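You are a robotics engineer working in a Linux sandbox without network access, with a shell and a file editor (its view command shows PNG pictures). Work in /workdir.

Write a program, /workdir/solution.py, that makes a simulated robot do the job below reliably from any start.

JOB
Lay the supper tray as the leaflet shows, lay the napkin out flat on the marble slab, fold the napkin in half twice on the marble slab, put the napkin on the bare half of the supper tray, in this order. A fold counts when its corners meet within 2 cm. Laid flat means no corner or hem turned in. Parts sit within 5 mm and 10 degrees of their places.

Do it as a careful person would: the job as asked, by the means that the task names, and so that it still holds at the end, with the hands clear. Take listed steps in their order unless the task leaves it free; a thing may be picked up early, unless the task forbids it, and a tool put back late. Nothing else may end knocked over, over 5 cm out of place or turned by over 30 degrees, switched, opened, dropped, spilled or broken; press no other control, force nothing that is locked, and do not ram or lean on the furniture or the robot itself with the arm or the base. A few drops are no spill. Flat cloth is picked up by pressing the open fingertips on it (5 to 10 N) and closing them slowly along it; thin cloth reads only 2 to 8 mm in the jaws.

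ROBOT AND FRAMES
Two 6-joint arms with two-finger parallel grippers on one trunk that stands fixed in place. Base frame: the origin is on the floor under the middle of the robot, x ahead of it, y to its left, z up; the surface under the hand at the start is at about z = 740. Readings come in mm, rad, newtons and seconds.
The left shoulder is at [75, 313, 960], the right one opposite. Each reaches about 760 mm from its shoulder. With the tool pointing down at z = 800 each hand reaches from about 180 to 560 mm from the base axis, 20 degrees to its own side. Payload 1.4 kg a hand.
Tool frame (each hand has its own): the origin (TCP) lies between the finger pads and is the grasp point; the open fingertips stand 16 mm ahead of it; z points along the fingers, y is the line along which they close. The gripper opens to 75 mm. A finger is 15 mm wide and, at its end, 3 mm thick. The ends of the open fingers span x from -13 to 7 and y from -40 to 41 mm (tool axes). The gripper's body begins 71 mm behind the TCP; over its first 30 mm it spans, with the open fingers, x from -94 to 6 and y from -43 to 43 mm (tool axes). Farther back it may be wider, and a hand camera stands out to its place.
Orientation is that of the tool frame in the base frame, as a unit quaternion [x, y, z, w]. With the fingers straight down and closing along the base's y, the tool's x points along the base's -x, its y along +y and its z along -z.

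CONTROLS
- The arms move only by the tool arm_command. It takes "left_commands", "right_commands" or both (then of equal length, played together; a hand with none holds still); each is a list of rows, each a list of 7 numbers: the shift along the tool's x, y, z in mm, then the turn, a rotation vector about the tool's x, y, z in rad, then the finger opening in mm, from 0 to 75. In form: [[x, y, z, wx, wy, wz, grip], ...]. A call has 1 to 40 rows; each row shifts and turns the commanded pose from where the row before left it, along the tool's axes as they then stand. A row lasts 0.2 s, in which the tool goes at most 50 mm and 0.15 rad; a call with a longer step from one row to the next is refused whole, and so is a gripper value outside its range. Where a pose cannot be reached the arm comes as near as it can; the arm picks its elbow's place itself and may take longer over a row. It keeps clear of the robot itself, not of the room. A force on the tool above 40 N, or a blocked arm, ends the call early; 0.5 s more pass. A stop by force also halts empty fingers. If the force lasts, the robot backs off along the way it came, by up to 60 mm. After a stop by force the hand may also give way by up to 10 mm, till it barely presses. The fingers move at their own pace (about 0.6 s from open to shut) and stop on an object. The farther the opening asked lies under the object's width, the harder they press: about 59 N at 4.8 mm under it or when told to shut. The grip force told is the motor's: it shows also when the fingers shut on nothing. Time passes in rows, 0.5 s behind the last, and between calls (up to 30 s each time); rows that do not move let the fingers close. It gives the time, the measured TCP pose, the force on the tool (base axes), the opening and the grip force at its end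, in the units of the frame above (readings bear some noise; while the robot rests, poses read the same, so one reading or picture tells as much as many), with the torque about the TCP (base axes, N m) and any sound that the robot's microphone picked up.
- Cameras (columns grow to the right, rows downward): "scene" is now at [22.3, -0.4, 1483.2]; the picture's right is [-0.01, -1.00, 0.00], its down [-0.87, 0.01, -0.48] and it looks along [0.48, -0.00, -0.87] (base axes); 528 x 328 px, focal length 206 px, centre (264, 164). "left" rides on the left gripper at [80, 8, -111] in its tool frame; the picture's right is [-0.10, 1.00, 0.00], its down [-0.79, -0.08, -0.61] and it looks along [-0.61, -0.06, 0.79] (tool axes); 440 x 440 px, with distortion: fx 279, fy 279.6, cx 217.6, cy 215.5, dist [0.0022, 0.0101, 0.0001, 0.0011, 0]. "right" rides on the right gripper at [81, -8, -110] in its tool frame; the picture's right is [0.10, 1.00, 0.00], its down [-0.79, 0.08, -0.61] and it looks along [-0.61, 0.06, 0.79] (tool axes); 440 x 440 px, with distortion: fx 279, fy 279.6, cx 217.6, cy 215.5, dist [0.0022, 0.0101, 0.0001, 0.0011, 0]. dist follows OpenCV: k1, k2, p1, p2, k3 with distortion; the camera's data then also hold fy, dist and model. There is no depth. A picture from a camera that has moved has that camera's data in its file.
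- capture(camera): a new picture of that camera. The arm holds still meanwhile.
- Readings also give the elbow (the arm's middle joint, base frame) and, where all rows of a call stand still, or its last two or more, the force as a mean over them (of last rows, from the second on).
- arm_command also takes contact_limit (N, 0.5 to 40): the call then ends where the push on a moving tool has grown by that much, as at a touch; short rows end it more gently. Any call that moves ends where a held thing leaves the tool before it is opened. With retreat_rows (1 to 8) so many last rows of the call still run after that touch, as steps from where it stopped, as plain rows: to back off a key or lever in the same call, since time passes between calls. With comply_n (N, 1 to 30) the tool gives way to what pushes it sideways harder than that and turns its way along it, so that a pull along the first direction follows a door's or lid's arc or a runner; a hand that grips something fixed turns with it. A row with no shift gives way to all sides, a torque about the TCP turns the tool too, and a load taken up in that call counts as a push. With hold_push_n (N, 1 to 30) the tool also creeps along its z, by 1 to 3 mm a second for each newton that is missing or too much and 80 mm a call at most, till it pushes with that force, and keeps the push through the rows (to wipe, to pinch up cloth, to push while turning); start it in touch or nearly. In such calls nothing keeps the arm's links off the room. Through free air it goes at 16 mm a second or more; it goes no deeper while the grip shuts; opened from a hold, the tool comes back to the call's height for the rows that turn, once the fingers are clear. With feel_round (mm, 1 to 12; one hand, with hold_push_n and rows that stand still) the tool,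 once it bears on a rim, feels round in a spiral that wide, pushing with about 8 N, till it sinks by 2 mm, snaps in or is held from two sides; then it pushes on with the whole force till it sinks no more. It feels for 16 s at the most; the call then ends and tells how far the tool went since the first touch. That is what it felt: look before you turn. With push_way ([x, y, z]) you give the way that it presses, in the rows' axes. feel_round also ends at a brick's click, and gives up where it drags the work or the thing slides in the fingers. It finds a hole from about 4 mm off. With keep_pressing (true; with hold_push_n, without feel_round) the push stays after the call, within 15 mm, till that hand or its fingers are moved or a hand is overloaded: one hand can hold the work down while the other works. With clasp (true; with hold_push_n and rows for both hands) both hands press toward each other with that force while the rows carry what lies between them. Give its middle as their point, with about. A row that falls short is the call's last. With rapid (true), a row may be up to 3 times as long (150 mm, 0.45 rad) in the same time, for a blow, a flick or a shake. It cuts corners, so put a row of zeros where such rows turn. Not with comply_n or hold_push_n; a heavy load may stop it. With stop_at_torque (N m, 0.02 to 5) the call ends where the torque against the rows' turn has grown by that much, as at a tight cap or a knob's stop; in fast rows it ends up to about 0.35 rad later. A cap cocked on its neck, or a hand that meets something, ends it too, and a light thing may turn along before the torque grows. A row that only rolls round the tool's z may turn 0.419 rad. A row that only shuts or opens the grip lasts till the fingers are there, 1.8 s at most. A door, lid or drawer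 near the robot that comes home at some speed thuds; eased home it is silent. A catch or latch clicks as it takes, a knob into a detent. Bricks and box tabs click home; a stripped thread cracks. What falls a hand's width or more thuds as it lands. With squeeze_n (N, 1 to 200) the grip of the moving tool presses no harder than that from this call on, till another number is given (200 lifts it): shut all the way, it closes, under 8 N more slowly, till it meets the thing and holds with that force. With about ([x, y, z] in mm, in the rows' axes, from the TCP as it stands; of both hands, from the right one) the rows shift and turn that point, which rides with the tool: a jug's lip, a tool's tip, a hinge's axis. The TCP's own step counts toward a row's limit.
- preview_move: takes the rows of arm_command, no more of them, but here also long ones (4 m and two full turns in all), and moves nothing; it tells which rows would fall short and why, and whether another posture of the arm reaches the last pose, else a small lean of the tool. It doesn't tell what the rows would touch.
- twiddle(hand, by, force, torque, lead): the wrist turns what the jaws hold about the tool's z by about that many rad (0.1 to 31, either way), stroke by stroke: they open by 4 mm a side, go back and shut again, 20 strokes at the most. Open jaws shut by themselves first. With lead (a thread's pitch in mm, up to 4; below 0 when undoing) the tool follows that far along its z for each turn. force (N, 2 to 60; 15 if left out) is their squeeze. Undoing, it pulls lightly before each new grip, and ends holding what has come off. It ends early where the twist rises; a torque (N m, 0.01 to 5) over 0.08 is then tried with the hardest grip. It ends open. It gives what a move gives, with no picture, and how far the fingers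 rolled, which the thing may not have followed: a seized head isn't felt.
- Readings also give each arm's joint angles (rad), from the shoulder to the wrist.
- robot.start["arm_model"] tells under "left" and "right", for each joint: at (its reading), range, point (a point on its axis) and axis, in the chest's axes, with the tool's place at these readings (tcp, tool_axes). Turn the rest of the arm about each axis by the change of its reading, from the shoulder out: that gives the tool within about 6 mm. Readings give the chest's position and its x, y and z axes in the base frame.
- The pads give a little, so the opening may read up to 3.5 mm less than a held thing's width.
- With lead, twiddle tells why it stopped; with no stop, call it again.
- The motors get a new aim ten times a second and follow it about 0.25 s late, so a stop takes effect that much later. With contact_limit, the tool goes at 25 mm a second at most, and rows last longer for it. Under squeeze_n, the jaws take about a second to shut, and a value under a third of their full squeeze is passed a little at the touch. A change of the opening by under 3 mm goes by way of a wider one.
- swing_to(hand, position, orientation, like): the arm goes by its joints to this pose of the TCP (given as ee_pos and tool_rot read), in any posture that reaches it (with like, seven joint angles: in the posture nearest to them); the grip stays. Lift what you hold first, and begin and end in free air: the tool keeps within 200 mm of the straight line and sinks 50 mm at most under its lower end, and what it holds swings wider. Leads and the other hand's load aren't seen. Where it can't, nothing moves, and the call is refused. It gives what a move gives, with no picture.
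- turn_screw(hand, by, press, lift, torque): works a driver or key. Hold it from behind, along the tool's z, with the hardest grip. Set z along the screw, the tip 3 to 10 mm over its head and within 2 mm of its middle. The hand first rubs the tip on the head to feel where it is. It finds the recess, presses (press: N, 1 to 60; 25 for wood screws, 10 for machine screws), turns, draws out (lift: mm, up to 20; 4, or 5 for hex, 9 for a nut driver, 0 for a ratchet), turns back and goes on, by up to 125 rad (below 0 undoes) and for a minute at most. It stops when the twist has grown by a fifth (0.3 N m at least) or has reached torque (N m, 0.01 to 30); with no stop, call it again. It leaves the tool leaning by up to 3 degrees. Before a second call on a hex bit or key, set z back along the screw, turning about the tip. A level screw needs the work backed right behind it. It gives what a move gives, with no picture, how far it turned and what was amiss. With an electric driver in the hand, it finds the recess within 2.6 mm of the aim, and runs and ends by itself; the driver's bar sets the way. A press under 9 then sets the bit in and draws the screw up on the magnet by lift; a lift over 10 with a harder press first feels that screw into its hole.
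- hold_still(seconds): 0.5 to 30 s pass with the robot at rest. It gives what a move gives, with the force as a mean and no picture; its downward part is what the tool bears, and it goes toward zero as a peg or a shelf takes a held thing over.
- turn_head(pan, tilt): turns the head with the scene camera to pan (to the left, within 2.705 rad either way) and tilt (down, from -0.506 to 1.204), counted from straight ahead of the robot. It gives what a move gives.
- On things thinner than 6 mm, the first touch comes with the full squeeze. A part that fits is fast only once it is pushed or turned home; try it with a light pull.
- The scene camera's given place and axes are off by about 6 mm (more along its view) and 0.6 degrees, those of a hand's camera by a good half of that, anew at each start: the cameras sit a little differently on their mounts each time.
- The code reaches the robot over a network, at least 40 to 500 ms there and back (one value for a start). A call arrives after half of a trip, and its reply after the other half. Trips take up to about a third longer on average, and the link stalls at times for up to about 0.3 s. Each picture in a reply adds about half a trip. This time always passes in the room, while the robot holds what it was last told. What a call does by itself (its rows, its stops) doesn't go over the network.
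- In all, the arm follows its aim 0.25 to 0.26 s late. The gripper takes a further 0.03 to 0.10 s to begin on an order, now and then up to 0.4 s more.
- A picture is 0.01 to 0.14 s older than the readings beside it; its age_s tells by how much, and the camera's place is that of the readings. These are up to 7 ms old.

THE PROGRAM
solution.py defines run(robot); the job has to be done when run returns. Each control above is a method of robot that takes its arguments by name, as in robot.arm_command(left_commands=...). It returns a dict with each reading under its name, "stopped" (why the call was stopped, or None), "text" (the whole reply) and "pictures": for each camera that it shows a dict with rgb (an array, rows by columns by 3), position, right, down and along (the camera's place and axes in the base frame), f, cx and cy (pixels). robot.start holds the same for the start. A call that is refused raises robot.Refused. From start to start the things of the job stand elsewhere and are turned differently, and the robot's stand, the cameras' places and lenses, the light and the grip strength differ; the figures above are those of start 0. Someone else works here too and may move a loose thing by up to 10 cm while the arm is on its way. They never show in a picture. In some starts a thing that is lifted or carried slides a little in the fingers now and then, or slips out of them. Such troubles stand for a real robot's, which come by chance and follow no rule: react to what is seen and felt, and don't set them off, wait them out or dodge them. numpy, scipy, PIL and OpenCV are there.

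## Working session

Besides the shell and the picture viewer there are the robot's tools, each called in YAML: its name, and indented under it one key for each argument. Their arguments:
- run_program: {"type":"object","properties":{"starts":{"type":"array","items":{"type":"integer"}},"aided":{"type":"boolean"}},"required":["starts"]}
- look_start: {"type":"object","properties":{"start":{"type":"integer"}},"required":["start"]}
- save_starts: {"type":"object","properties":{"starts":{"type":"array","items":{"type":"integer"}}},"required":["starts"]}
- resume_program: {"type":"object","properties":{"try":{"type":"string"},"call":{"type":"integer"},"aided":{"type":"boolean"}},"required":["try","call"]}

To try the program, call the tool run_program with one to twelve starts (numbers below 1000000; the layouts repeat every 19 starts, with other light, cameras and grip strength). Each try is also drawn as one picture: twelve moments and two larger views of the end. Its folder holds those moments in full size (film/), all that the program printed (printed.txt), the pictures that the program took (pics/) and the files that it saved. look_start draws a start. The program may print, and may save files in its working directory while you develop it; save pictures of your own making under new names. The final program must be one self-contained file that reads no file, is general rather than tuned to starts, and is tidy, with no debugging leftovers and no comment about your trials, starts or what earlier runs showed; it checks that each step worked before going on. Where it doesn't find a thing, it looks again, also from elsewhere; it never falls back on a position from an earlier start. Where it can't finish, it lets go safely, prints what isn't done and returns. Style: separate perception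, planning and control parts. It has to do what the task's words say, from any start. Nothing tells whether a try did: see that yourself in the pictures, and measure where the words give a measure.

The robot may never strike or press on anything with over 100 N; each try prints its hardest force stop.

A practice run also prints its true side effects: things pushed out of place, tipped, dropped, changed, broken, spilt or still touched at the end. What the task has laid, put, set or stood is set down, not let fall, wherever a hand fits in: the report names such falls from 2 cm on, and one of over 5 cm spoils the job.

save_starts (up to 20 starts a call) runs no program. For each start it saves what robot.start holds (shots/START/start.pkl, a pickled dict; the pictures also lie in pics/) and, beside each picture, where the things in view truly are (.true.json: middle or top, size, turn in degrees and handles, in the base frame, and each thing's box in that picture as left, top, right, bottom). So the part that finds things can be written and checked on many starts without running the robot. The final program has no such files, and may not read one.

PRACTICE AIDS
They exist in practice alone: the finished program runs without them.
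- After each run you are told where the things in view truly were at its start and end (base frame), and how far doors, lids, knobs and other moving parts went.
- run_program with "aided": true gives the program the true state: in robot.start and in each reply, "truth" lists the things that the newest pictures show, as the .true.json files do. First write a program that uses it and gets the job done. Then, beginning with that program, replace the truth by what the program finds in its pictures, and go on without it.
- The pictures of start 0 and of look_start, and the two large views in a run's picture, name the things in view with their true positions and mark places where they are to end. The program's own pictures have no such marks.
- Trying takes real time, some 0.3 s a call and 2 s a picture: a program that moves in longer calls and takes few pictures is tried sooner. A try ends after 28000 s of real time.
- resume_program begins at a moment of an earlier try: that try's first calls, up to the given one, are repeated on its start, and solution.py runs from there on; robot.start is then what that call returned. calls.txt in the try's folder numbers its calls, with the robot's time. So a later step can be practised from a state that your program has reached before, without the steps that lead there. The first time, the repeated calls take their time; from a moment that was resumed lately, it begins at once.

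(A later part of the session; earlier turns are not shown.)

```bash
cd /workdir && cat dev/p3_napkin.py dev/p4_planning.py dev/p5_clothplan.py
```

```text
# ======================================================================================
# Perception: the napkin
# ======================================================================================

NAPKIN_SIDE = 288.0


class Napkin:
    """The napkin's outline from above, and its four outermost corners, anticlockwise from the near right one."""

    def __init__(self, views, middle, tray):
        grid = Grid(middle - 260, middle + 260)
        points = grid.points(middle[2] + 3)
        red, self.seen = mosaic(views, points, lambda view: view.redness)
        plain = np.median(red[self.seen & (np.abs(red) < 0.15)])
        checks = self.seen & (red - plain > np.where(tray.distance(points) < 14, 0.6, 0.27))
        checks = cv2.morphologyEx(np.uint8(checks), cv2.MORPH_OPEN, disc(1))
        whole = cv2.dilate(cv2.erode(checks, disc(5)), disc(9))     # a whole check has pale cloth around it
        cloth = cv2.morphologyEx(checks | whole, cv2.MORPH_CLOSE, disc(14))
        outlines = cv2.findContours(cloth, cv2.RETR_EXTERNAL, cv2.CHAIN_APPROX_NONE)[0]
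        outline = max(outlines, key=cv2.contourArea, default=None)
        if outline is None or cv2.contourArea(outline) < 5000:
            raise Trouble("the napkin is not in view")
        self.grid, self.area, self.pattern = grid, cv2.contourArea(outline), blur(dark_checks(red - plain), 1.5)
        self.outline = at_height(grid.place(outline[:, 0]), TABLE_Z)
        self.hull = at_height(grid.place(cv2.convexHull(outline)[:, 0]), TABLE_Z)
        self.corners = widest_four(self.hull)
        self.middle = self.corners.mean(0)

    def edge(self, start, end, low, high):
        """A point and the direction of the outline between low and high mm along the way from start to end."""
        ahead = unit(end - start)
        inward = np.cross(UP, ahead) * np.sign(np.cross(ahead, self.middle - start)[2])
        along, across = (self.outline - start) @ ahead, (self.outline - start) @ inward
        stops = np.linspace(low, high, 24)
        depth = np.array([across[np.abs(along - stop) < 4].min(initial=99) for stop in stops])
        slope = np.median((depth[12:] - depth[:12]) / (stops[12] - stops[0]))
        return start + np.median(depth - slope * stops) * inward, unit(ahead + slope * inward)

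    def frame(self):
        """Where the corners would be if the four sides ran straight on."""
        sides = zip(self.corners, np.roll(self.corners, -1, 0))
        lines = [self.edge(a, b, 0.08 * norm(b - a), 0.92 * norm(b - a)) for a, b in sides]
        return np.array([crossing(*lines[k - 1], *lines[k]) for k in range(4)])

    def hem_point(self, corner, toward, distance):
        """The point of the edge at that distance from a corner, and the way inward there."""
        start, end, other = self.corners[[corner, toward, (2 * corner - toward) % 4]]
        point, ahead = self.edge(start, end, max(distance - 25, 4), distance + 35)
        meeting = crossing(point, ahead, *self.edge(start, other, 4, 40))
        inward = np.cross(UP, ahead) * np.sign(np.cross(end - start, self.middle - start)[2])
        return point + (distance + np.clip((meeting - point) @ ahead, -6, 6)) * ahead, inward

    def dents(self):
        """How far the outline stays from each corner of the frame, and how far it strays from each side."""
        frame = self.frame()
        rim = np.linspace(frame, np.roll(frame, -1, 0), 25)
        gaps = norm(rim[:, :, None] - self.outline).min(-1)
        return gaps[0], gaps[3:-3].max(0)

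    def sides(self):
        frame = self.frame()
        return norm(np.roll(frame, -1, 0) - frame)

    def is_flat(self):
        return self.area > 0.93 * NAPKIN_SIDE ** 2 and self.sides().min() > NAPKIN_SIDE - 24

    def still_lies(self, view, corner):
        """Whether the view shows cloth where that corner lay."""
        patch = self.frame()[corner] + 30 * unit(self.middle - self.frame()[corner])
        red, seen = mosaic([view], Grid(patch - 20, patch + 20, 2).points(), lambda view: view.redness)
        return seen.mean() > 0.3 and (red[seen] > 0.5).mean() > 0.1

    def motion(self, views, behind, ahead, spin, shift):
        """Renews the turn and shift that the cloth ahead of the point behind has made, by its checks and its edge."""
        points = self.grid.points(TABLE_Z + 3)[::4, ::4].reshape(-1, 3)
        hull = np.float32(self.hull[:, :2])
        points = points[(points - behind) @ ahead > 12]
        points = points[[cv2.pointPolygonTest(hull, tuple(point[:2]), True) > -28 for point in points]]
        places, values = [], []
        for view in views:
            red, seen = mosaic([view], points, lambda view: view.redness)
            seen &= norm(points - view.place) < 1.9 * (view.place[2] - TABLE_Z)
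            plain = view.redness[(view.free() > 0) & (np.abs(view.redness) < 0.15)]
            places += list(points[seen])
            values += list(dark_checks(red[seen] - np.median(plain)))
        if len(places) < 60:
            return spin, shift
        some = np.linspace(0, len(places) - 1, 700).astype(int)
        places, values = (np.array(places)[some] - shift) @ spin, np.array(values)[some]
        pivot, best = places.mean(0), np.zeros(3)
        for steps, count in (([2.5, 2.5, 0.03], 10), ([0.6, 0.6, 0.007], 4)):
            tried = best + np.array(combinations(*[np.arange(-n, n + 1) for n in (count, count, 4)])).T * steps
            before = (places - pivot - at_height(tried, 0)[:, None]) @ about(UP, tried[:, 2]) + pivot
            misfit = np.abs(sample(self.pattern, self.grid.pixel(before)) - values).mean(1)
            best = tried[(misfit + 0.02 * ((tried / [25, 20, 0.1]) ** 2).sum(1)).argmin()]
        more = about(UP, best[2])
        return spin @ more, shift + spin @ (pivot + at_height(best, 0) - more @ pivot)


def dark_checks(redness):
    return np.clip((redness - 0.08) / 0.6, 0, 1)


def crossing(first, first_way, second, second_way):
    sine = np.cross(first_way, second_way)[2]
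    return first + first_way * np.cross(second - first, second_way)[2] / (sine if abs(sine) > 0.05 else np.inf)


def widest_four(hull):
    """The four points of a convex outline that span the largest area."""
    height = np.cross((hull[None] - hull[:, None])[:, :, None], (hull[None] - hull[:, None])[:, None])[..., 2]
    a, c = np.unravel_index((height.max(2) - height.min(2)).argmax(), height.shape[:2])
    corners = hull[[a, height[a, c].argmin(), c, height[a, c].argmax()]]
    return np.roll(corners, -corners.sum(1).argmin(), 0)


# ======================================================================================
# Planning: paths
# ======================================================================================

BODY = [Box([0, 0, 822], [175, 498, 56]), Box([0, 0, 1200], [45, 55, 400])]    # the robot's deck and mast, with a margin
ARM_GAP = 20.0      # the robot keeps its links this far apart


def clearance(middles, radii, solids):
    """Least distance from each set of balls to any of the solids."""
    return np.min([(solid.distance(middles) - radii).min(-1) for solid in solids] + [np.full(middles.shape[:-2], 99.0)], 0)


def gap_between(first, first_radii, second, second_radii):
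    return (norm(first[..., :, None, :] - second[..., None, :, :]) - first_radii[:, None] - second_radii).min((-1, -2))


def arm_clearance(model, q, opening, solids):
    """Room around the arm; only the fingers may come down to the table. Balls stand for the other arm."""
    rest, hand = slice(FINGER_BALLS.stop - 6, None), slice(FINGER_BALLS.stop - 6, HAND_BALLS.stop)
    middles, radii = model.balls(q, opening, true=False)
    own = gap_between(middles[..., hand, :], radii[hand], middles[..., UPPER_ARM_BALLS, :], radii[UPPER_ARM_BALLS])
    body = clearance(middles[..., :-2, :], radii[:-2], BODY + [s for s in solids if isinstance(s, Balls)])
    middles, radii = model.balls(q, opening)
    table = (middles[..., rest, 2] - radii[rest]).min(-1) - TABLE_Z
    around = clearance(middles[..., :-2, :], radii[:-2], [s for s in solids if not isinstance(s, Balls)])
    return np.min([own - ARM_GAP + 5, body, table, around], 0)


def arm_solid(model, q, opening):
    middles, radii = model.balls(q, opening, true=False)
    return Balls(middles, radii + ARM_GAP - 5)


def pose_line(start, end, step):
    """Poses along a straight line; the steps are measured at the fingertips."""
    tips = [place + axes @ TIPS for place, axes in (start, end)]
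    spin = turn_vector(start[1].T @ end[1])
    count = int(max(norm(tips[1] - tips[0]), 150 * norm(spin)) / step) + 1
    share = np.arange(1, count + 1)[:, None] / count
    axes = start[1] @ turn(spin * share)
    return tips[0] + (tips[1] - tips[0]) * share - axes @ TIPS, axes


def straight_path(model, q, poses, step):
    path = [q]
    for pose in poses:
        more, good = model.solve(*pose_line(model.pose(path[-1]), pose, step), spare=0)
        if not good[-1] or good.mean() < 0.6:
            raise Trouble("a straight move is out of reach")
        path += list(more[good])
    return path[1:]


def joint_path(model, stops, step):
    path = []
    for start, end in zip(stops, stops[1:]):
        places, axes = model.pose(np.linspace(start, end, 6))
        spins = turn_vector(np.swapaxes(axes[:-1], 1, 2) @ axes[1:])
        length = 5 * max(norm(np.diff(places, axis=0)).max(), 330 * norm(spins).max())
        path += list(np.linspace(start, end, int(length / step) + 2)[1:])


def free_path(model, start, end, room, step, margin=12.0):
    """A path that keeps the margin, by way of higher poses if need be. room(q) gives the clearance."""
    ends, axes = model.pose(np.array([start, end]))
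    limits = room(np.array([start, end])) - 1.5

    def free(q):
        needed = (limits + 0.1 * norm(model.pose(q)[0][:, None] - ends)).min(1)
        return room(q) >= np.minimum(margin, needed)

    if limits[1] < -8:
        raise Trouble("the goal of a move is taken up")
    if free(joint_path(model, [start, end], 15)).all():
        return list(joint_path(model, [start, end], step))
    which, up, back = combinations([0, 1], [0, 40, 90, 150], [0, 50, 110])
    raised = ends[which] + np.outer(up, UP) - back[:, None] * way(model.kin.bearing(ends[which])), axes[which]
    bearing, radius, roll = combinations(np.radians(np.arange(-100, 101, 20)), [260, 360], [-1.3, 0, 1.3])
    high = at_height(model.kin.base + radius[:, None] * way(bearing), 970), tool_axes(bearing + roll)
    q, good = model.solve(*[np.concatenate(part) for part in zip(raised, high)])
    stops = np.vstack([start, end, q[good][free(q[good])]])
    lengths = np.abs((stops[:, None] - stops) * [1.3, 1.3, 1, 1, 1, 1]).max(-1) + 0.05
    checked = set()
    for _ in range(400):
        before = dijkstra(lengths, indices=1, return_predecessors=True)[1]
        if before[0] < 0:
            break
        route = [0]
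        while route[-1] != 1:
            route.append(before[route[-1]])
        for a, b in set(zip(route, route[1:])) - checked:
            if not free(joint_path(model, stops[[a, b]], 15)).all():
                lengths[a, b] = lengths[b, a] = 0
                break
            checked.add((a, b))
        else:
            return list(joint_path(model, stops[route], step))
    raise Trouble("no free path")


def plan_view(example, now, points, unseen, distance, room):
    """Motor angles, best first, from which the camera sees many of the unseen points steeply, and what each sees."""
    model, middle = example.model, points[unseen].mean(0)
    yaw, tilt, aside, far, row = combinations(np.radians(np.arange(0, 360, 20.0)), np.radians(np.arange(-30, 46, 15.0)),
                                              [-0.4, 0, 0.4], distance * np.array([0.85, 1, 1.2]), [-0.45, -0.25])
    offset, mount = model.mount()
    axes = about(way(yaw), aside) @ tool_axes(yaw, tilt)
    rays = apply(axes @ mount, unit(np.c_[0 * row, row, 1 + 0 * row]))
    q, good = model.solve(middle - far[:, None] * rays - axes @ offset, axes)
    q, far = q[good], far[good]
    place, axes = model.camera(q)
    rays = points - place[:, None]
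    steep = -rays[..., 2] / norm(rays)
    frame = np.pad(example.free(14)[14:-14, 14:-14], 14)
    sees = (sample(frame, example.pixels(rays @ axes)) > 0) & (steep > 0.55)
    merit = (sees * steep)[:, unseen].mean(1) + 0.2 * (sees * steep).mean(1)
    order = np.argsort(0.07 * np.abs(q - now).max(1) + 0.2 * np.abs(far / distance - 1) - merit)[:300]
    order = order[room(q[order]) > 14]
    return q[order], sees[order]


# ======================================================================================
# Planning: hands on the cloth
# ======================================================================================

PINCH_OPENING = 40.0


def pinch_track(opening=PINCH_OPENING, slide=13.0, dip=0.5):
    """A track has rows of: the hand's way ahead, its rise, the lean that lowers the hind finger, and the opening."""
    return np.array([[0, 0, dip / opening, opening], [slide, 0, dip / opening, 0]])


STROKE = np.array([[0, 0, 0.05, 0], [9, 0, 0.05, 10], [45, 0, 0.05, 70]])
SCOOP = np.array([[0, 0, 0.03, 0], [11, 0, 0.03, 17], [21, 6, 0.3, 38], [31, 6, 0.22, 55], [41, 1, 0.04, 73]])


def touch_options(model, point, ahead, later, track, solids, weight):
    """Costs and motor angles (hovering, just above, along the track) of the ways to touch at a point, best first.

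    The fingers are to move along ahead. later is a place where they must be able to move along another heading,
    and that heading."""
    pleat = heading(ahead) + np.pi / 2
    yaw, tilt = combinations(pleat + np.radians(np.arange(-180, 180, 7.5)), np.radians(np.arange(-20, 50, 5.0)))
    stops = np.vstack([track[0], track[0], track, track[-1]])
    stops[[0, 1, -1], 1] += 14
    axes = about(way(pleat + wrap(yaw - pleat, np.pi))[:, None], -stops[:, 2]) @ tool_axes(yaw, tilt)[:, None]
    places = point + stops[:, :2] @ [ahead, UP] - axes @ TIPS
    places[:, 0] -= 52 * axes[:, 0, :, 2]
    q, good = model.solve(places, axes)
    cost = np.abs(tilt) + tilt ** 2 + 0.15 * q[:, 1, 5] ** 2 + weight * np.abs(wrap(yaw - pleat, np.pi))
    if later is not None:
        roll = wrap(yaw + later[1] - heading(ahead) - model.kin.bearing(later[0]))
        cost = cost + 4 * np.maximum(np.abs(roll) - 1.85, 0)
    q, cost = q[good.all(1), :-1], cost[good.all(1)]
    room = np.min([arm_clearance(model, q[:, k], opening, solids) for k, opening in enumerate(stops[:-1, 3])], 0)
    order = np.argsort(np.where(room > 3, cost, np.inf))[:(room > 3).sum()]
    return cost[order], q[order]


def best_together(models, options):
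    """The cheapest of each arm's options such that the arms stay well apart; None if there is none."""
    if not all(len(cost) for cost, _ in options):
        return None
    if len(models) == 1:
        return [options[0][1][0]]
    coarse = np.r_[0, 1, 28:30, 30:39:2, 39:42, 44:55]
    (first, radii), (second, _) = [model.balls(q[:150], PINCH_OPENING, False) for model, (_, q) in zip(models, options)]
    first, second, radii = first[..., coarse, :], second[..., coarse, :], radii[coarse]
    costs = options[0][0][:150, None] + options[1][0][:150]
    order, best, choice = np.argsort(costs, axis=None), np.inf, None
    for start in range(0, len(order), 300):
        a, b = np.unravel_index(order[start:start + 300], costs.shape)
        if costs[a[0], b[0]] >= best:
            break
        spare = gap_between(first[a], radii, second[b], radii).min(1) - ARM_GAP
        total = costs[a, b] + np.where(spare > 6, np.maximum(30 - spare, 0) / 60, np.inf)
        if total.min() < best:
            best, choice = total.min(), [options[0][1][a[total.argmin()]], options[1][1][b[total.argmin()]]]
    return choice


def plan_touches(models, wishes, track, solids, weight=3.0):
    """Each arm's motor angles, and the openings, for wishes of a point, a way ahead and a later need."""
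    found = best_together(models, [touch_options(model, *wish, track, solids, weight) for model, wish in zip(models, wishes)])
    if not found:
        raise Trouble("the napkin can't be reached there")
    return found, track[:, 3]


def plan_carry(models, starts, stations, solids, step):
    """Paths that take the fingertips through stations (a point and wanted axes for each hand), leaning as needed."""
    twist, lean, aside = combinations(np.radians([-90, -60, -40, -25, -12, 0, 12, 25, 40, 60, 90]),
                                      np.radians(np.arange(-36, 79, 6)), np.radians([-30, -15, 0, 15, 30]))
    paths = [[q] for q in starts]
    for station in stations:
        options = []
        for model, path, (point, wanted) in zip(models, paths, station):
            place, before = model.pose(path[-1])
            bearing = model.kin.bearing(point)
            axes = about(way(bearing), aside) @ about(way(bearing - np.pi / 2), lean) @ about(UP, twist) @ wanted
            spin = turn_vector(before.T @ axes)
            share = np.array([[1 / 3], [2 / 3], [1.0]])
            axes = before @ turn(spin[:, None] * share)
            tips = place + before @ TIPS
            q, good = model.solve(tips + (point - tips) * share - axes @ TIPS, axes)
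            cost = 1.3 * np.abs(twist) + 0.6 * np.hypot(lean, aside) + 0.3 * norm(spin) + 2 * np.maximum(0.75 - q[:, -1, 2], 0)
            q, cost = q[good.all(1)], cost[good.all(1)]
            cost = cost + np.where(arm_clearance(model, q, PINCH_OPENING, solids).min(1) > 4, 0, np.inf)
            order = np.argsort(cost)[:np.isfinite(cost).sum()]
            options.append((cost[order], q[order]))
        found = best_together(models, options)
        if not found:
            raise Trouble(f"the napkin can't be carried to {np.round(station[0][0])}" + str([len(c) for c, _ in options]))
        ends = [q[-1] for q in found]
        lines = [np.array([path[-1], *straight_path(model, path[-1], [model.pose(end)], step)])
                 for model, path, end in zip(models, paths, ends)]
        for path, line in zip(paths, lines):
            path += list(resample(line, np.arange(len(line)), max(map(len, lines)))[1:])
    return [path[1:] for path in paths]
```

```bash
cd /workdir && cat dev/p6_control.py dev/p7_hands.py
```

```text
# ======================================================================================
# Control: one arm
# ======================================================================================

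class Arm:
    """Moves one arm along paths of motor angles, making up for the joints' friction."""

    STIFFNESS = np.array([80.0, 80, 80, 12, 10, 10])    # N m per rad

    def __init__(self, robot, side):
        self.robot, self.side, self.model = robot, side, ArmModel(robot.start, side)
        self.wear = np.ones(6)      # this arm's friction as a share of the usual one
        self.q, self.lag, self.sense = self.model.kin.at, np.zeros(6), np.zeros(6)
        self.commanded, self.grip = None, 75.0
        self.read(robot.start)
        self.aim = self.q

    def read(self, reply, path=()):
        for q in [*path, np.array(reply[f"{self.side}_joint angles"])[JOINTS]]:
            self.lag, self.q = np.clip(self.lag + q - self.q, -ArmModel.BACKLASH, ArmModel.BACKLASH), q
        self.opening = reply[f"{self.side}_opening"]
        self.force = np.array(reply.get(f"{self.side}_mean force", reply[f"{self.side}_wrist_force"]))
        self.stopped = reply.get("stopped")

    def pose(self):
        return self.model.pose(self.q - self.lag)

    def tips(self):
        """Where the fingertips are meant to be."""
        place, axes = self.model.pose(self.aim)
        return place + axes @ TIPS

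    def holds(self):
        return self.grip == 0 and self.opening > 0.4

    def miss(self):
        return self.pose()[0] - self.model.pose(self.aim)[0]

    def axes(self):
        return self.model.pose(self.aim)[1]

    def line(self, offset, step):
        place, axes = self.model.pose(self.aim)
        return straight_path(self.model, self.aim, [(place + offset, axes)], step)

    def trailing(self, q):
        """How far each joint trails its command by friction, and how far it sags; both grow with the reach."""
        place, axes, points, _ = self.model.kin.chain(q)
        links = np.diff([*points[1:4], place + axes @ [-35, 0, -110]], axis=0)
        levers = np.r_[1, links @ way(self.model.kin.bearing(points[3])) / 300]
        friction = [0.45, levers @ [0.78, 1.06, 0.46, 0.77], levers @ [0.44, 0, 0.76, 0.4], 1.24, 1.17, 0.98]
        return self.wear * np.radians(np.maximum(friction, 0.4)), np.radians([0, levers @ [0.3, 0.2, -0.16, -0.42], 0.2, 0, 0, 0])

    def pressing(self, path, force):
        """Commands under which the fingertips slide along a path and press down with that force."""
        commands, moved = [], np.zeros(6)
        for before, q in zip([path[0], *path], path):
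            place, axes, points, joint_axes = self.model.kin.chain(q + self.model.errors[:6])
            bend = np.cross(joint_axes, (place + axes @ TIPS - points) / 1000) @ (-force * UP) / self.STIFFNESS
            friction, moved = self.trailing(q)[0], np.clip(moved + (q - before) / 0.006, -2, 2)
            sense = np.clip(np.clip(2 * bend / friction, -1, 1) * [0, 1, 1, 1, 1, 0] + moved, -1, 1)
            commands.append(q + bend + 0.75 * sense * friction)
        return commands

    def look(self):
        picture = self.robot.capture(camera=self.side)["pictures"][self.side]
        return View(picture, self.model, self.q - self.lag, self.opening)

    def sync(self):
        """Sets the commanded pose, which is unknown at the start and after a stop, to the measured one."""
        kin = self.model.kin
        self.aim = np.clip(self.q, kin.low, kin.high)
        place, axes = self.commanded = kin.pose(self.aim)
        try:
            self.read(self.robot.swing_to(hand=self.side, position=place.tolist(),
                                          orientation=Rotation.from_matrix(axes).as_quat().tolist(),
                                          like=np.insert(self.aim, 2, 0.0).tolist()))
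            return True
        except self.robot.Refused:
            return False

    def rows(self, commands, grips):
        rows = []
        for q, grip in zip(commands, grips):
            (start, start_axes), (end, end_axes) = self.commanded, self.model.kin.pose(q)
            spin = turn_vector(start_axes.T @ end_axes)
            count = int(max(np.linalg.norm(end - start) / 49, np.linalg.norm(spin) / 0.147)) + 1
            for step in range(count):
                shift = (start_axes @ turn(spin * step / count)).T @ (end - start) / count
                rows.append([*shift.tolist(), *(spin / count).tolist(), float(grip)])
            self.commanded = end, end_axes
        return rows

    def leading(self, path):
        """Commands for a path: each joint's command leads by its friction, and rests at the end."""
        commands, self.sense = [], np.zeros(6)
        for before, q in zip([self.q - self.lag, *path], path):
            self.sense = np.clip(self.sense + (q - before) / 0.003, -1, 1)
            friction, sag = self.trailing(q)
            commands.append(q - sag + self.sense * (0.92 * friction + ArmModel.BACKLASH))
        return commands + [commands[-1], path[-1] - sag]

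    def learn(self):
        """After a move through free air: what the joints fell short by tells of their friction."""
        short = self.sense * (self.aim - self.q + self.lag) / self.trailing(self.q)[0] - 0.08 * np.abs(self.sense)
        self.wear = np.clip(self.wear + 0.06 * np.clip(short, -0.3, 0.3), 0.6, 1.5)

    def send(self, commands, grips=None, **options):
        return drive({self: commands}, grips, lead=False, **options)

    def follow(self, path, grips=None, **options):
        return drive({self: path}, grips, **options)

    def settle(self, tolerance=1.2, tries=4):
        """Nudges the joints until the hand is at its aim."""
        lead, (friction, sag) = np.full(6, 0.85), self.trailing(self.aim)
        for _ in range(tries):
            if norm(self.miss()) < tolerance:
                break
            before, aim, miss = self.q, self.aim, self.aim - self.q + self.lag
            side = np.sign(miss) * (np.abs(miss) > [0.0012, 0.0012, 0.0015, 0.002, 0.003, 0.008])
            self.send([aim - sag + side * (lead * friction + ArmModel.BACKLASH)] * 2 + [aim - sag])
            self.aim, left = aim, (aim - self.q + self.lag) * side
            lead = np.clip(lead + np.where(np.abs(self.q - before) < 0.0012, 0.17 * np.abs(side), left / friction), 0.3, 2)
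        return norm(self.miss())


def drive(paths, grips=None, lead=True, **options):
    """Plays equally long paths on one arm or both; tells whether they ran to their end."""
    rows, known = {}, {}
    for arm, path in paths.items():
        known[arm] = arm.commanded is not None or arm.sync()
        commands = np.clip(arm.leading(path) if lead else path, arm.model.kin.low, arm.model.kin.high)
        openings = np.atleast_1d(arm.grip if grips is None else grips)
        rows[arm] = arm.rows(commands, np.pad(openings, (0, len(commands) - len(openings)), "edge"))
        arm.grip, arm.aim = float(openings[-1]), path[-1]
    length = max(map(len, rows.values()))
    for arm in rows:
        rows[arm] += [[0.0] * 6 + [arm.grip]] * (length - len(rows[arm]))
    done = True
    for first in range(0, length, 40):
        reply = arm.robot.arm_command(**{f"{a.side}_commands": rows[a][first:first + 40] for a in rows}, **options)
        for arm, path in paths.items():
            arm.read(reply, path[:-1] if lead else ())
            if reply["stopped"] or f"{arm.side} hand out of reach" in reply["text"]:
                arm.aim, known[arm], done = arm.q, False, False
        if not done:
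            break
    for arm in paths:
        if not known[arm]:
            arm.commanded = None
    return done


# ======================================================================================
# Control: both arms among the things on the table
# ======================================================================================

class Hands:
    """Both arms; they keep clear of each other and of the solids."""

    LOW_THINGS = Box([400, 0, TABLE_Z], [900, 1500, 40])    # a hand that travels stays above this

    def __init__(self, robot):
        self.robot = robot
        self.both = self.left, self.right = [Arm(robot, "left"), Arm(robot, "right")]
        self.solids = {}

    def other(self, arm):
        return self.right if arm is self.left else self.left

    def obstacles(self, arms):
        return [*self.solids.values(), *[arm_solid(a.model, a.q, a.opening) for a in self.both if a not in arms]]

    def room(self, arm, opening, alone=False):
        solids = [self.LOW_THINGS, *self.obstacles(self.both if alone else [arm])]
        return lambda q: arm_clearance(arm.model, q, opening, solids)

    def travel(self, arm, q, grip=None, step=40, make_way=True):
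        """Goes to motor angles through free air; the other arm makes way if it must."""
        opening = max(arm.opening, grip or 0)
        for _ in range(3):
            try:
                path = free_path(arm.model, arm.aim, q, self.room(arm, opening), step)
            except Trouble:
                if not make_way:
                    raise
                self.park(self.other(arm))
                path = free_path(arm.model, arm.aim, q, self.room(arm, opening), step)
            if arm.follow(path, grip):
                return arm.learn()
            if arm.stopped:
                break
        raise Trouble("an arm was stopped on its way")

    def polar(self, arm, bearing, radius, z, roll=0, tilt=0):
        """Motor angles for a pose given from the arm's own base, in degrees."""
        bearing, roll, tilt = np.radians([bearing, roll, tilt])
        q, _ = arm.model.solve(at_height(arm.model.kin.base + radius * way(bearing), z), tool_axes(bearing + roll, tilt))
        return np.clip(q, arm.model.kin.low, arm.model.kin.high)

    def park(self, arm):
        q = self.polar(arm, 45 if arm is self.left else -20, 280, 975)
        if np.abs(q - arm.aim).max() > 0.02:
            self.travel(arm, q, make_way=False)

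    def look_at(self, arm, points, distance, grip=None, most=3):
        """Pictures that together show the points."""
        unseen, views = np.ones(len(points), bool), []
        opening = arm.opening if grip is None else grip
        example = View(self.robot.start["pictures"][arm.side], arm.model, arm.q, opening)
        while unseen.any() and len(views) < most:
            q, sees = plan_view(example, arm.aim, points, unseen, distance, self.room(arm, opening, alone=True))
            if not len(q) or not sees[0, unseen].any():
                break
            self.travel(arm, q[0], grip)
            views.append(arm.look())
            unseen &= ~sees[0]
        if not views:
            raise Trouble("a place can't be looked at")
        return views

    def shift(self, arms, offset, step):
        if not drive({arm: arm.line(offset, step) for arm in arms}):
            raise Trouble("a hand was stopped")

    def carry(self, arms, stations, step, grips=None):
        """Takes the fingertips through stations: a point and wanted axes for each hand."""
        paths = plan_carry([a.model for a in arms], [a.aim for a in arms], stations, self.obstacles(arms), step)
        if not drive(dict(zip(arms, paths)), grips):
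            raise Trouble("the napkin slipped, or a hand was stopped")

    def glide(self, arms, offsets, step, grips=None):
        self.carry(arms, [[(arm.tips() + offset, arm.axes()) for arm in arms] for offset in offsets], step, grips)

    def plan_touches(self, arms, wishes, track, weight=3.0):
        return plan_touches([arm.model for arm in arms], wishes, track, self.obstacles(self.both), weight)

    def rub(self, arms, plan, force):
        """Presses the fingertips down and takes them along a planned track."""
        stops, openings = plan
        grips = np.linspace(openings[0], openings[-1], int(np.ptp(openings) / 4.5) + 3)
        self.travel(arms[0], stops[0][0], grips[0])
        if len(arms) == 2:
            try:
                self.travel(arms[1], stops[1][0], grips[0], make_way=False)
            except Trouble:
                self.travel(arms[1], stops[1][0], grips[0])
                self.travel(arms[0], stops[0][0], grips[0], make_way=False)
        if not drive({arm: np.linspace(q[0], q[1], 4)[1:] for arm, q in zip(arms, stops)}):
            raise Trouble("a hand was stopped")
        commands = {}
        for arm, q in zip(arms, stops):
            arm.settle(1.5, 2)
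            down = arm.leading(np.linspace(q[1], q[2], 4)[1:])[:-2]
            along = arm.pressing(resample(q[2:], np.abs(openings - openings[0]), len(grips)), force)
            commands[arm] = down + [(down[-1] + along[0]) / 2] + along[:1] * 2 + along + along[-1:] * 3 + [q[-1]]
        drive(commands, np.r_[[grips[0]] * 6, grips], lead=False)

    def pinch(self, arms, plan, force=8.0):
        """Gives where the fingertips hold the cloth, and their axes."""
        self.rub(arms, plan, force)
        self.shift(arms, 12 * UP, 6)
        if not all(arm.holds() for arm in arms):
            raise Trouble("the fingers closed on nothing")
        return at_height([arm.tips() for arm in arms], TABLE_Z), [arm.axes() for arm in arms]

    def let_go(self, arms, ahead, height=9.0, length=40.0, pull=0.0):
        """Pulls on, opens and sweeps the held hem forward with the hind finger, so that it falls flat."""
        held = [(at_height(arm.tips(), TABLE_Z + height + 13 * abs(arm.axes()[2, 1])), arm.axes()) for arm in arms]
        for distances, grips in (([15], [0] * int(pull / 4) + [7, 14, 20, 26]), ([26, length], 26)):
            for arm in arms:
                arm.settle(2.5, 2)
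            self.carry(arms, [[(point + (pull + d) * ahead, axes) for point, axes in held] for d in distances], 4, grips)
        self.glide(arms, [25 * UP, 60 * UP - 25 * ahead], 12)

    def smooth(self, arms, wishes, track=STROKE):
        """One fingertip pins the cloth while the other strokes away from it and lays over what stands up."""
        self.rub(arms, self.plan_touches(arms, [(*wish, None) for wish in wishes], track, 6), 5)
        self.glide(arms, [20 * UP, 55 * UP - 20 * wishes[0][1]], 12)
```

```bash
cd /workdir && cat dev/p9_cloth.py dev/x_base.py dev/x_cloth.py dev/devlog.py dev/fake.py dev/lg.py dev/vw.py dev/ed.py
```

```text
# ======================================================================================
# The job: the napkin
# ======================================================================================

STUB = 30.0             # this much of a pinched hem stands between the fingers
TAUT = 9.0              # each hand is told to go this much farther than a held hem lets it


class NapkinWork:
    """Corners are counted anticlockwise from the near right one."""

    def __init__(self, hands, table):
        self.hands, self.table = hands, table
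        left = min(table.slab[1] + 15, table.free_until - 168, 285)
        self.middle = at_height([max(402, table.slab[0] - 42), max(left, table.slab[1] - 45)], TABLE_Z)

    def look(self):
        hands, square = self.hands, np.array(combinations(*[np.linspace(-165, 165, 7)] * 2, [0])).T
        hands.park(hands.right)
        self.views = hands.look_at(hands.left, self.middle + square, 370, 0)
        self.napkin = Napkin(self.views, self.table.slab, self.table.tray)
        return self.napkin

    def plan_hems(self, takes, laters, track=pinch_track()):
        """Pinches for the left hand or for both. A take is a corner, its neighbour, and the distance from the corner."""
        hems = [self.napkin.hem_point(*take) for take in takes]
        wishes = [(point + (track[0, 3] / 2 - 12) * inward, inward, later) for (point, inward), later in zip(hems, laters)]
        return self.hands.plan_touches(self.hands.both[:len(takes)], wishes, track)

    def put_down(self):
        """After a mishap: a hand that still holds cloth lays it down, and both hands rise."""
        hands = self.hands
        for arm in sorted(hands.both, key=Arm.holds):
            if arm.holds():
                outward = unit(at_height(arm.tips(), TABLE_Z) - self.middle)
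                if arm.tips()[2] > TABLE_Z + 60:
                    outward = unit([-1, 0.7 if arm is hands.left else -0.7, 0])
                    hands.park(hands.other(arm))
                    hands.carry([arm], [[(self.middle + d * outward + z * UP, arm.axes())]
                                        for d, z in ((-60, 240), (130, 12))], 20)
                hands.let_go([arm], outward)
            elif arm.tips()[2] < TABLE_Z + 70:
                hands.glide([arm], [60 * UP], 15, PINCH_OPENING)

    def draw_out(self):
        """Pulls the crumpled napkin by its far left part, so that two corners lie apart and within reach."""
        hands, arms, napkin = self.hands, [self.hands.left], self.napkin
        inward = unit(napkin.middle - napkin.corners[2])
        point = napkin.corners[2] + 30 * inward
        hands.pinch(arms, hands.plan_touches(arms, [(point, inward, None)], pinch_track(50, 1, 0), 1))
        pull = self.middle + [70, 125, 0] - point
        hands.glide(arms, [0.1 * pull + 20 * UP, 0.95 * pull + 20 * UP, pull], 15)
        hands.glide(arms, [30 * UP, 80 * UP], 10, [15, 30, 45])

    def plan_spread(self, first, second, insets):
        chord = wrap(heading(self.napkin.corners[first] - self.napkin.corners[second]) - np.pi / 2)
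        takes = [(first, second, insets[0]), (second, first, insets[1])]
        inwards = np.array([heading(self.napkin.hem_point(*take)[1]) for take in takes])
        turns = -chord - wrap(inwards - chord, np.pi)
        laters = [(self.middle + [-120, y, 0], angle) for y, angle in zip((110, -110), inwards + turns)]
        return self.plan_hems(takes, laters), turns, NAPKIN_SIDE - sum(insets)

    def spread(self):
        """Lifts the napkin by two corners, lets it hang with a taut hem and lays it down toward the robot."""
        hands, arms, middle = self.hands, self.hands.both, self.middle
        plan, turns, width = self.choose_spread()
        starts, held = hands.pinch(arms, plan)
        between, centre = starts[0] - starts[1], starts.mean(0)
        chord, half = wrap(heading(between) - np.pi / 2), norm(between) / 2 + 4

        def station(point, share=1.0):
            across = half * way((1 - share) * chord + np.pi / 2)
            return [(point + side * across, about(UP, share * turned) @ axes) for side, turned, axes in zip((1, -1), turns, held)]

        above, hang = at_height(centre + 70 * unit(self.napkin.middle - centre), 880), middle + [80, 0, 300]
        hands.carry(arms, [station(above, 0), station(at_height((above + middle) / 2, 980), 0.4),
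                           station(middle + [20, 0, 290], 0.8), station(hang)], 25)
        while (arms[1].miss() - arms[0].miss())[1] / 2 < TAUT - 2 and half < width / 2 + TAUT:
            half = min(half + 8, width / 2 + TAUT)
            hands.carry(arms, [station(hang)], 6)
        path = [(168, 295), (166, 266), (105, 242), (22, 158), (-58, 78), (-122, 10)]
        hands.carry(arms, [station(middle + [x, 0, z]) for x, z in path], 15)
        hands.let_go(arms, way(np.pi), length=37)

    def turn_hem_out(self):
        """Both hands scoop the near hem outward, where it has fallen back over the cloth."""
        hems = [self.napkin.hem_point(*take) for take in ((3, 0, 40), (0, 3, 40))]
        depths = np.clip((NAPKIN_SIDE - self.napkin.sides()[[2, 0]]) / 2 + 24, 36, 50)
        self.hands.smooth(self.hands.both, [(point + depth * inward, -inward) for (point, inward), depth in zip(hems, depths)], SCOOP)

    def stroke(self, point, outward):
        """Strokes with the nearer hand, or with the other if that one can't."""
        for arm in sorted(self.hands.both, key=lambda arm: norm(point - arm.model.kin.base)):
            try:
                return self.hands.smooth([arm], [(point, outward)])
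            except Trouble as trouble:
                P("TROUBLE stroke", trouble)
                self.put_down()

    def iron_corner(self, corner, depth=48):
        frame = self.napkin.frame()
        outward = unit(unit(frame[corner] - frame[corner - 1]) + unit(frame[corner] - frame[(corner + 1) % 4]))
        self.stroke(frame[corner] - depth * outward, outward)

    def lay_flat(self):
        steps = []
        while not self.look().is_flat():
            if len(steps) == 9:
                raise Trouble("the napkin doesn't lie flat")
            right, far, left, near = self.napkin.sides() / NAPKIN_SIDE
            if not steps or self.napkin.area < 0.3 * NAPKIN_SIDE ** 2:
                steps.append(self.draw_out)
            elif min(far, near) > 0.92 and 0.76 < min(right, left) < 0.92 and steps[-2:] != [self.turn_hem_out] * 2:
                steps.append(self.turn_hem_out)
            else:
                steps.append(self.spread)
            self.attempt(steps[-1])
        for corner in np.flatnonzero(self.napkin.dents()[0] > 7):
            self.iron_corner(corner)

    def attempt(self, step):
        try:
            step()
            return True
        except Trouble as trouble:
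            P("TROUBLE", trouble)
            self.put_down()
            return False

    def choose_spread(self):
        napkin = self.napkin
        crumpled = napkin.area < 0.6 * NAPKIN_SIDE ** 2
        for first, second in [(3, 0), (1, 0), (0, 1)] if crumpled else [(1, 0), (0, 1), (3, 0)]:
            try:
                return self.plan_spread(first, second, (32 if crumpled else 12, 12))
            except Trouble:
                continue
        raise Trouble("no two corners are within reach")

    def fold(self, arms, takes, height, dip, beyond, aside=0.0, lean=0.0):
        """Takes an edge over to the opposite one, and follows that one if it slides meanwhile."""
        hands, frame = self.hands, self.napkin.frame()
        a, b, _ = takes[0]
        edge, target = frame[[a, b]], frame[[(2 * a - b) % 4, (a + 2) % 4]]
        ahead, across = unit(target.sum(0) - edge.sum(0)), unit(edge[0] - edge[1])
        starts, held = hands.pinch(arms, self.plan_hems(takes, [(end, heading(ahead)) for end in target], pinch_track(dip=dip)))
        held = [about(UP, wrap(heading(ahead) - heading(axes[:, 1]), np.pi)) @ axes for axes in held]
        sides = np.linspace(1, -1, len(arms))[:, None] * (len(arms) - 1)

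        def go(ends, forward, *path, step=10):
            hands.carry(arms, [[(end + d * forward + z * UP, about(np.cross(UP, forward), share * lean) @ axes)
                                for end, axes in zip(ends, held)] for d, z, share in path], step)

        def watch(*motion):
            tips, views = np.array([arm.tips() + arm.miss() for arm in arms]), [arm.look() for arm in arms]
            return views, self.napkin.motion(views, tips[(tips @ ahead).argmax()], ahead, *motion)

        def landing(spin, shift):
            first, second = (target - np.outer(stubs, ahead)) @ spin.T + shift
            return (first + second) / 2 + (sides * half + aside) * unit(first - second), spin @ ahead

        go(starts + TAUT * sides * across, ahead, (0, 25, 0), (30, 62, 0), (80, 85, 0))
        views, motion = watch(np.eye(3), np.zeros(3))
        if len(arms) == 1 and self.napkin.still_lies(views[0], a):
            go(starts, ahead, (30, 50, 0), (0, height + 1, 0))
            hands.let_go(arms, -ahead, height)
            raise Trouble("a layer of the napkin stayed behind")
        stubs = np.clip(STUB - 6 - 0.7 * (target @ motion[0].T + motion[1] - target) @ ahead, STUB - 2, STUB + 12)
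        half = norm(arms[0].tips() + arms[0].miss() - arms[-1].tips() - arms[-1].miss()) / 2 + 2
        free = NAPKIN_SIDE / 2 - STUB
        go(*landing(*motion), (4 - free, free - 6, 0.1), (-0.55 * free, 0.78 * free, 0.4), (-0.27 * free, 0.43 * free, 0.8))
        ends, forward = landing(*watch(*motion)[1])
        go(ends, forward, (-16, height + 12, 1), (-10, height + 2, 1), step=6)
        hands.let_go(arms, forward, height, 44, 10 + beyond)

    def move_to_tray(self, opening, diagonal):
        hands, arms, frame = self.hands, [self.hands.left], self.napkin.frame()
        point, inward = self.napkin.hem_point(0, 1, norm(frame[1] - frame[0]) / 2)
        ahead, reach = way(-np.pi / 2), NAPKIN_SIDE / 4
        if diagonal:
            point, inward, ahead, reach = frame[0], unit(frame[2] - frame[0]), way(-0.75 * np.pi), 1.41 * reach
        wish = point + (opening / 2 - 11) * inward, inward, (self.table.bare, heading(-ahead))
        (start,), (held,) = hands.pinch(arms, hands.plan_touches(arms, [wish], pinch_track(opening, opening / 2, 2)), 10)
        held = about(UP, wrap(heading(-ahead) - heading(inward))) @ held
        goal = at_height(self.table.bare + (reach - opening + 28) * ahead, TABLE_Z)
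        hands.solids.pop("tray")
        path = [start + [0, -20, 40], goal - 55 * ahead + [0, 140, 46], goal - 55 * ahead + 46 * UP, goal + 20 * UP]
        hands.carry(arms, [[(point, held)] for point in path], 12)
        hands.let_go(arms, ahead, 22, 27)

SURVEY={'right':[(45,300,985,0,0,75),(30,400,930,60,0,75),(60,380,985,-20,15,0),(75,380,960,-70,0,75),(55,330,930,20,-8,0),(15,280,985,40,0,75),(0,260,985,0,0,75)],
 'left':[(70,250,985,0,0,0),(60,400,985,-10,12,0),(45,400,950,-75,0,75),(30,250,985,0,0,0),(15,380,985,0,15,0),(-5,400,930,70,0,75),(-25,250,985,0,0,0),(-45,400,950,50,0,75),(-25,340,890,0,-15,75),(10,330,990,-60,0,75)]}
def P(*a):
    print(DEV.calls(),*a,file=open('out.txt','a'))
def survey(H):
    cal=Calibration([a.model for a in H.both])
    H.travel(H.left,H.polar(H.left,*SURVEY['left'][0][:5]),0)
    for a in H.both[::-1]:
        W=[]
        for ps in SURVEY[a.side]:
            H.travel(a,H.polar(a,*ps[:5]),ps[5]); W.append(a.look()); cal.add(W[-1])
        cal.tips[a.side]=find_fingertips([w for w in W if w.opening>70])
    P('cal',cal.solve(),len(cal.pairs))
    DEV.note('models',**{a.side:dict(errors=a.model.errors) for a in H.both})
def begin(robot,resume=None):
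    truth()
    if robot.start['time_s']<1:
        H=Hands(robot);survey(H);return H
    import pickle
    now=robot.start;Lg=pickle.load(open(f'/workdir/runs/{resume}/log.pkl','rb'));robot.start=Lg[0][2];H=Hands(robot)
    for a in H.both:
        a.read(now);a.aim=a.q;a.grip=a.opening if a.opening>4 else 0.
        a.model.errors=[kw for n,kw,r in Lg if n=='note:models'][-1][a.side]['errors']
    for l in Lg[:40]: TR.update({t['name']:t for t in l[2].get('truth') or [] if t['name'] not in TR})
    return H
TR={}
def truth():
    TR.update({t['name']:t for t in DEV.truth or []});return TR
def ticket():
    import os
    for n in range(99):
        try: os.mkdir(f'/workdir/tmp/lock{n}');return n
        except FileExistsError: pass
def cors(): return np.array(truth()['napkin']['own_corners'])
def plog(*t): P(*t,cors().ravel().astype(int)-[0,0,740]*4,truth()['napkin']['lies_open'],truth()['napkin']['top_z'])
def after(cls,name,f):
    old=getattr(cls,name)
    def new(s,*a,**k):
        r=old(s,*a,**k);f(s,r,*a);return r
    setattr(cls,name,new)
def quiet(H):
    try:
        for a,b in((H.left,95),(H.right,0)): H.travel(a,H.polar(a,b,430,1250,0,120))
    except Exception as e: P('quiet',e)
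def yaw_of(x): return int(np.degrees(wrap(heading(x.axes()[:,1])-np.pi/2)))
def tp(arms): return np.array([a.tips()+a.miss()-[0,0,740] for a in arms]).ravel().round().astype(int)
def before(cls,name,f):
    old=getattr(cls,name)
    def new(s,*a,**k):
        f(s,*a);return old(s,*a,**k)
    setattr(cls,name,new)
after(Hands,'pinch',lambda s,r,arms,*a:plog('pinch',[(float(x.opening),yaw_of(x),int(np.degrees(np.arcsin(-x.pose()[1][2,0])))) for x in arms],tp(arms)))
def looked(s,r):
    DEV.note('napkin',count=len(s.views),slab=s.table.slab);plog('LOOK',round(r.area/288**2,2),r.sides().astype(int),np.round(r.dents()).ravel().astype(int));r.true=cors()
after(NapkinWork,'look',looked)
before(Hands,'let_go',lambda s,arms,*a:plog('landed',tp(arms),[yaw_of(a) for a in arms],np.round([a.miss() for a in arms]).ravel()))
before(Hands,'glide',lambda s,arms,o,*a:plog('swept',tp(arms)) if o[0][2]==25 else 0)
after(Hands,'smooth',lambda s,r,*a:plog('smoothed'))
def moved(s,r,views,behind,ahead,*a):
    k=np.argsort(s.true@ahead)[2:];P('motion seen',(s.true[k]@r[0].T+r[1]-s.true[k])[:,:2].ravel().round(),'true',(cors()-s.true)[k,:2].ravel().round(),'tips',behind.round(),cors().ravel().astype(int)-[0,0,740]*4)
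after(Napkin,'motion',moved)

class Tb: pass
def run(robot):
    n=ticket();H=begin(robot);T=Tb();tray=np.array(truth()['supper tray']['centre']);T.slab=at_height(tray+[15,330,0],740);T.bare=tray+[-64,0,0];P('variant',n)
    H.solids=dict(tray=Box(tray,[170,115,12]),cup=Cylinder(at_height(tray+[132,68,0],748),UP,55,28),bottle=Cylinder(at_height(tray+[132,0,0],748),UP,80,19),leaflet=Box(T.slab+[310,0,130],[5,330,150],about([0,1,0],.47)))
    T.free_until=truth()['serving board']['centre'][1]-92
    T.tray=H.solids['tray'];W=NapkinWork(H,T)
    W.lay_flat();W.look();P('STAGE flat')
    W.attempt(lambda:W.fold(H.both,[(3,0,20),(0,3,20)],9,.5,(2,11)[n%2]));W.look();P('STAGE fold1')
    p,i=W.napkin.hem_point(1,2,144);W.stroke(p+52*i+UP,-i)
    for _ in range(3):
        w=W.look().sides()[0];share=(.5,.41)[n//6]
        if W.attempt(lambda:W.fold([H.left],[(1,0,w*share)],11,(1.8,3)[n//2%2],(6,15)[n//3%2],6+(.5-share)*w,.4)): break
    W.look();P('STAGE fold2')
    for d in (80,25):
        p,i=W.napkin.hem_point(2,3,d);o=unit(-i+(d<50)*.6*np.cross(UP,i));W.stroke(p-52*o/(o@-i)+3*UP,o)
    W.look();P('STAGE ironed')
    W.attempt(lambda:W.move_to_tray(*((50,0),(75,0),(50,1),(70,1))[n%4]))
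    W.middle=at_height(T.bare,748);W.table.slab=W.middle;W.look();P('STAGE tray')
    for d in (70,115):
        p,i=W.napkin.hem_point(0,1,d);W.stroke(p+9*i+12*UP,i)
    p,i=W.napkin.hem_point(2,3,30);W.stroke(p+62*i+12*UP,-i)
    W.look();P('STAGE end');quiet(H)


# ---- development wrapper
import pickle as _pk, time as _tm, traceback as _tb
class _Logged:
    def __init__(s, robot):
        s._r = robot; s.log = []; s.Refused = robot.Refused
        s.start = robot.start; s._add('start', {}, robot.start); s.truth = robot.start.get('truth')
    def _add(s, name, kw, r):
        d = dict(r); d.pop('text', None) if not r.get('stopped') and 'out of reach' not in r.get('text','') else None
        d['pictures'] = {c: dict(p, rgb=cv2.imencode('.png', np.ascontiguousarray(p['rgb']))[1]) for c, p in r.get('pictures', {}).items()}
        s.log.append((name, kw, d))
        if r.get('truth'): s.truth = r['truth']
    def note(s, name, **kw):
        s.log.append(('note:' + name, kw, {}))
    def calls(s):
        return sum(1 for l in s.log if not l[0].startswith('note') and l[0] != 'start')
    def __getattr__(s, name):
        def call(**kw):
            r = getattr(s._r, name)(**kw); s._add(name, kw, r); return r
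        return call
_run = run
def run(robot):
    np.set_printoptions(precision=1, suppress=True, linewidth=170)
    w = _Logged(robot); t = _tm.time(); globals()['DEV'] = w
    try: _run(w)
    except Exception as e: print('CRASH', repr(e)[:100]); print(_tb.format_exc(), file=open('out.txt', 'a'))
    finally:
        _pk.dump(w.log, open('log.pkl', 'wb')); print('real time', round(_tm.time() - t), 'cpu', round(_tm.process_time()))
# kinematic stand-in for dry runs of the planning code
import sys,pickle,json,glob,numpy as np,os
sys.path.insert(0,'/workdir');import solution as S
from scipy.spatial.transform import Rotation
class Fake:
    class Refused(Exception):pass
    def __init__(s,n):
        s.start=pickle.load(open(f'/workdir/shots/{n}/start.pkl','rb'))
        s.start['truth']=sum([json.load(open(f))['things'] for f in glob.glob(f'/workdir/shots/{n}/pics/*.true.json')],[])
        s.k={h:S.Kinematics(s.start,h) for h in('left','right')};s.p={h:s.k[h].pose(s.k[h].at) for h in s.k};s.r=dict(s.start);s.t=0
    def rep(s):
        for h in s.k: s.r[h+'_joint angles']=np.insert(s.k[h].solve(*s.p[h]),2,0)
        return dict(s.r,pictures={})
    def swing_to(s,hand,position,orientation,like=None): s.p[hand]=np.array(position),Rotation.from_quat(orientation).as_matrix();return s.rep()
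    def arm_command(s,**kw):
        for h in s.k:
            for r in kw.get(h+'_commands',[]):
                p,R=s.p[h];s.p[h]=p+R@r[:3],R@S.turn(r[3:6]);s.r[h+'_opening']=max(r[6],1.5*(p[2]<770 or s.r[h+'_opening']==1.5))
        return s.rep()
    def capture(s,camera): return s.start
    def hold_still(s,seconds): return s.rep()
S.Calibration.solve=lambda s:0;S.Calibration.add=lambda s,v:0
import cv2
ST=[0]
S.Napkin.still_lies=lambda *a:False
for nm in('draw_out','spread','fold','move_to_tray'): S.after(S.NapkinWork,nm,lambda *a:ST.__setitem__(0,ST[0]+1))
S.Napkin.motion=lambda s,*a:(np.eye(3),np.zeros(3))
def look(s,old=S.NapkinWork.look):
    m=s.middle[:2]-[6,0];sl=s.table.slab[:2];h=144;S.truth()['napkin']['lies_open']=1
    sq=lambda a,b,c,d:m+np.array([[a,c],[b,c],[b,d],[a,d]])
    poly=[sl+np.array([[-68,-119],[60,-20],[35,75],[-150,40],[-150,-20],[-125,-80]]),m+np.array([[-20,-90],[120,30],[125,170],[-70,140],[-75,0]]),sq(-h,h,-h,110),sq(-h,h,-h,h),sq(0,h,-h,h),sq(0,h,0,h),sq(-72,72,-72,72)][ST[0]]
    def mosaic(v,pts,l):
        im=np.zeros(pts.shape[:2],'f4');cv2.fillPoly(im,[np.int32(poly-pts[0,0,:2])[:,::-1].copy()],1);return im,im>-1
    S.mosaic=mosaic;return old(s)
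S.NapkinWork.look=look
os.chdir('/workdir/tmp')
for n in sys.argv[1:]:
    ST[0]=0;open('out.txt','w');S.run(Fake(int(n)));t=open('out.txt').read();print(n,[l.split(')] [')[0].replace('1.5, ','').replace('pinch ','') for l in t.split('\n') if ' pinch ' in l or 'TROUB' in l],t[t.find('Traceback'):][-900:])
os.system('rm -rf /workdir/tmp/lock*')
import pickle,cv2,numpy as np
np.set_printoptions(precision=2,suppress=True,linewidth=170)
def load(run):
    L=pickle.load(open(f'/workdir/runs/{run}/log.pkl','rb'))
    for n,kw,r in L:
        for p in r.get('pictures',{}).values(): p['rgb']=cv2.imdecode(p['rgb'],1)
    return L
# offline: calibrated Views of a run
import sys,pickle,importlib,types;sys.path.insert(0,'/workdir/dev')
from lg import *
import glob,os
S=types.ModuleType('S')
exec(compile(''.join(open(f).read() for f in sorted(glob.glob('/workdir/dev/p[0-9]*.py'))),'S','exec'),S.__dict__)
def views(run,base=None):
    L=load(run);B=load(base) if base else L
    M={s:S.ArmModel(B[0][2],s) for s in('left','right')};er=[kw for n,kw,r in B if n=='note:models'][-1]
    for s in M: M[s].errors=er[s]['errors']
    V={};i=-1;T={}
    for n,kw,r in L:
        if n.startswith('note'): continue
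        i+=1;T={**T,**{t['name']:t for t in r.get('truth') or []}}
        if n=='capture' and kw['camera']!='scene':
            s=kw['camera'];v=V[i]=S.View(r['pictures'][s],M[s],np.array(last[s+'_joint angles'])[S.JOINTS],last[s+'_opening']);v.truth=T
        elif 'left_joint angles' in r: last=r
    return V
def top(im): return np.ascontiguousarray(im[::-1,::-1])
def save(ims,cols,name='a'):
    ims=[np.dstack([i]*3) if i.ndim==2 else i for i in ims];h=max(i.shape[0] for i in ims);w=max(i.shape[1] for i in ims)
    ims=[np.pad(i,((0,h-i.shape[0]),(0,w-i.shape[1]),(0,0))) for i in ims]
    while len(ims)%cols: ims.append(ims[0]*0)
    cv2.imwrite(f'/workdir/tmp/{name}.png',np.uint8(np.vstack([np.hstack(ims[i:i+cols]) for i in range(0,len(ims),cols)]))[...,::-1])
def sub(f,a,b,n=1):
    f='/workdir/dev/'+f;s=open(f).read();assert a in s,(f,a);open(f,'w').write(s.replace(a,b,n))
def cut(f,a,b,new):
    f='/workdir/dev/'+f;s=open(f).read();i=s.index(a);j=s.index(b,i) if b else len(s);open(f,'w').write(s[:i]+new+s[j:])
```

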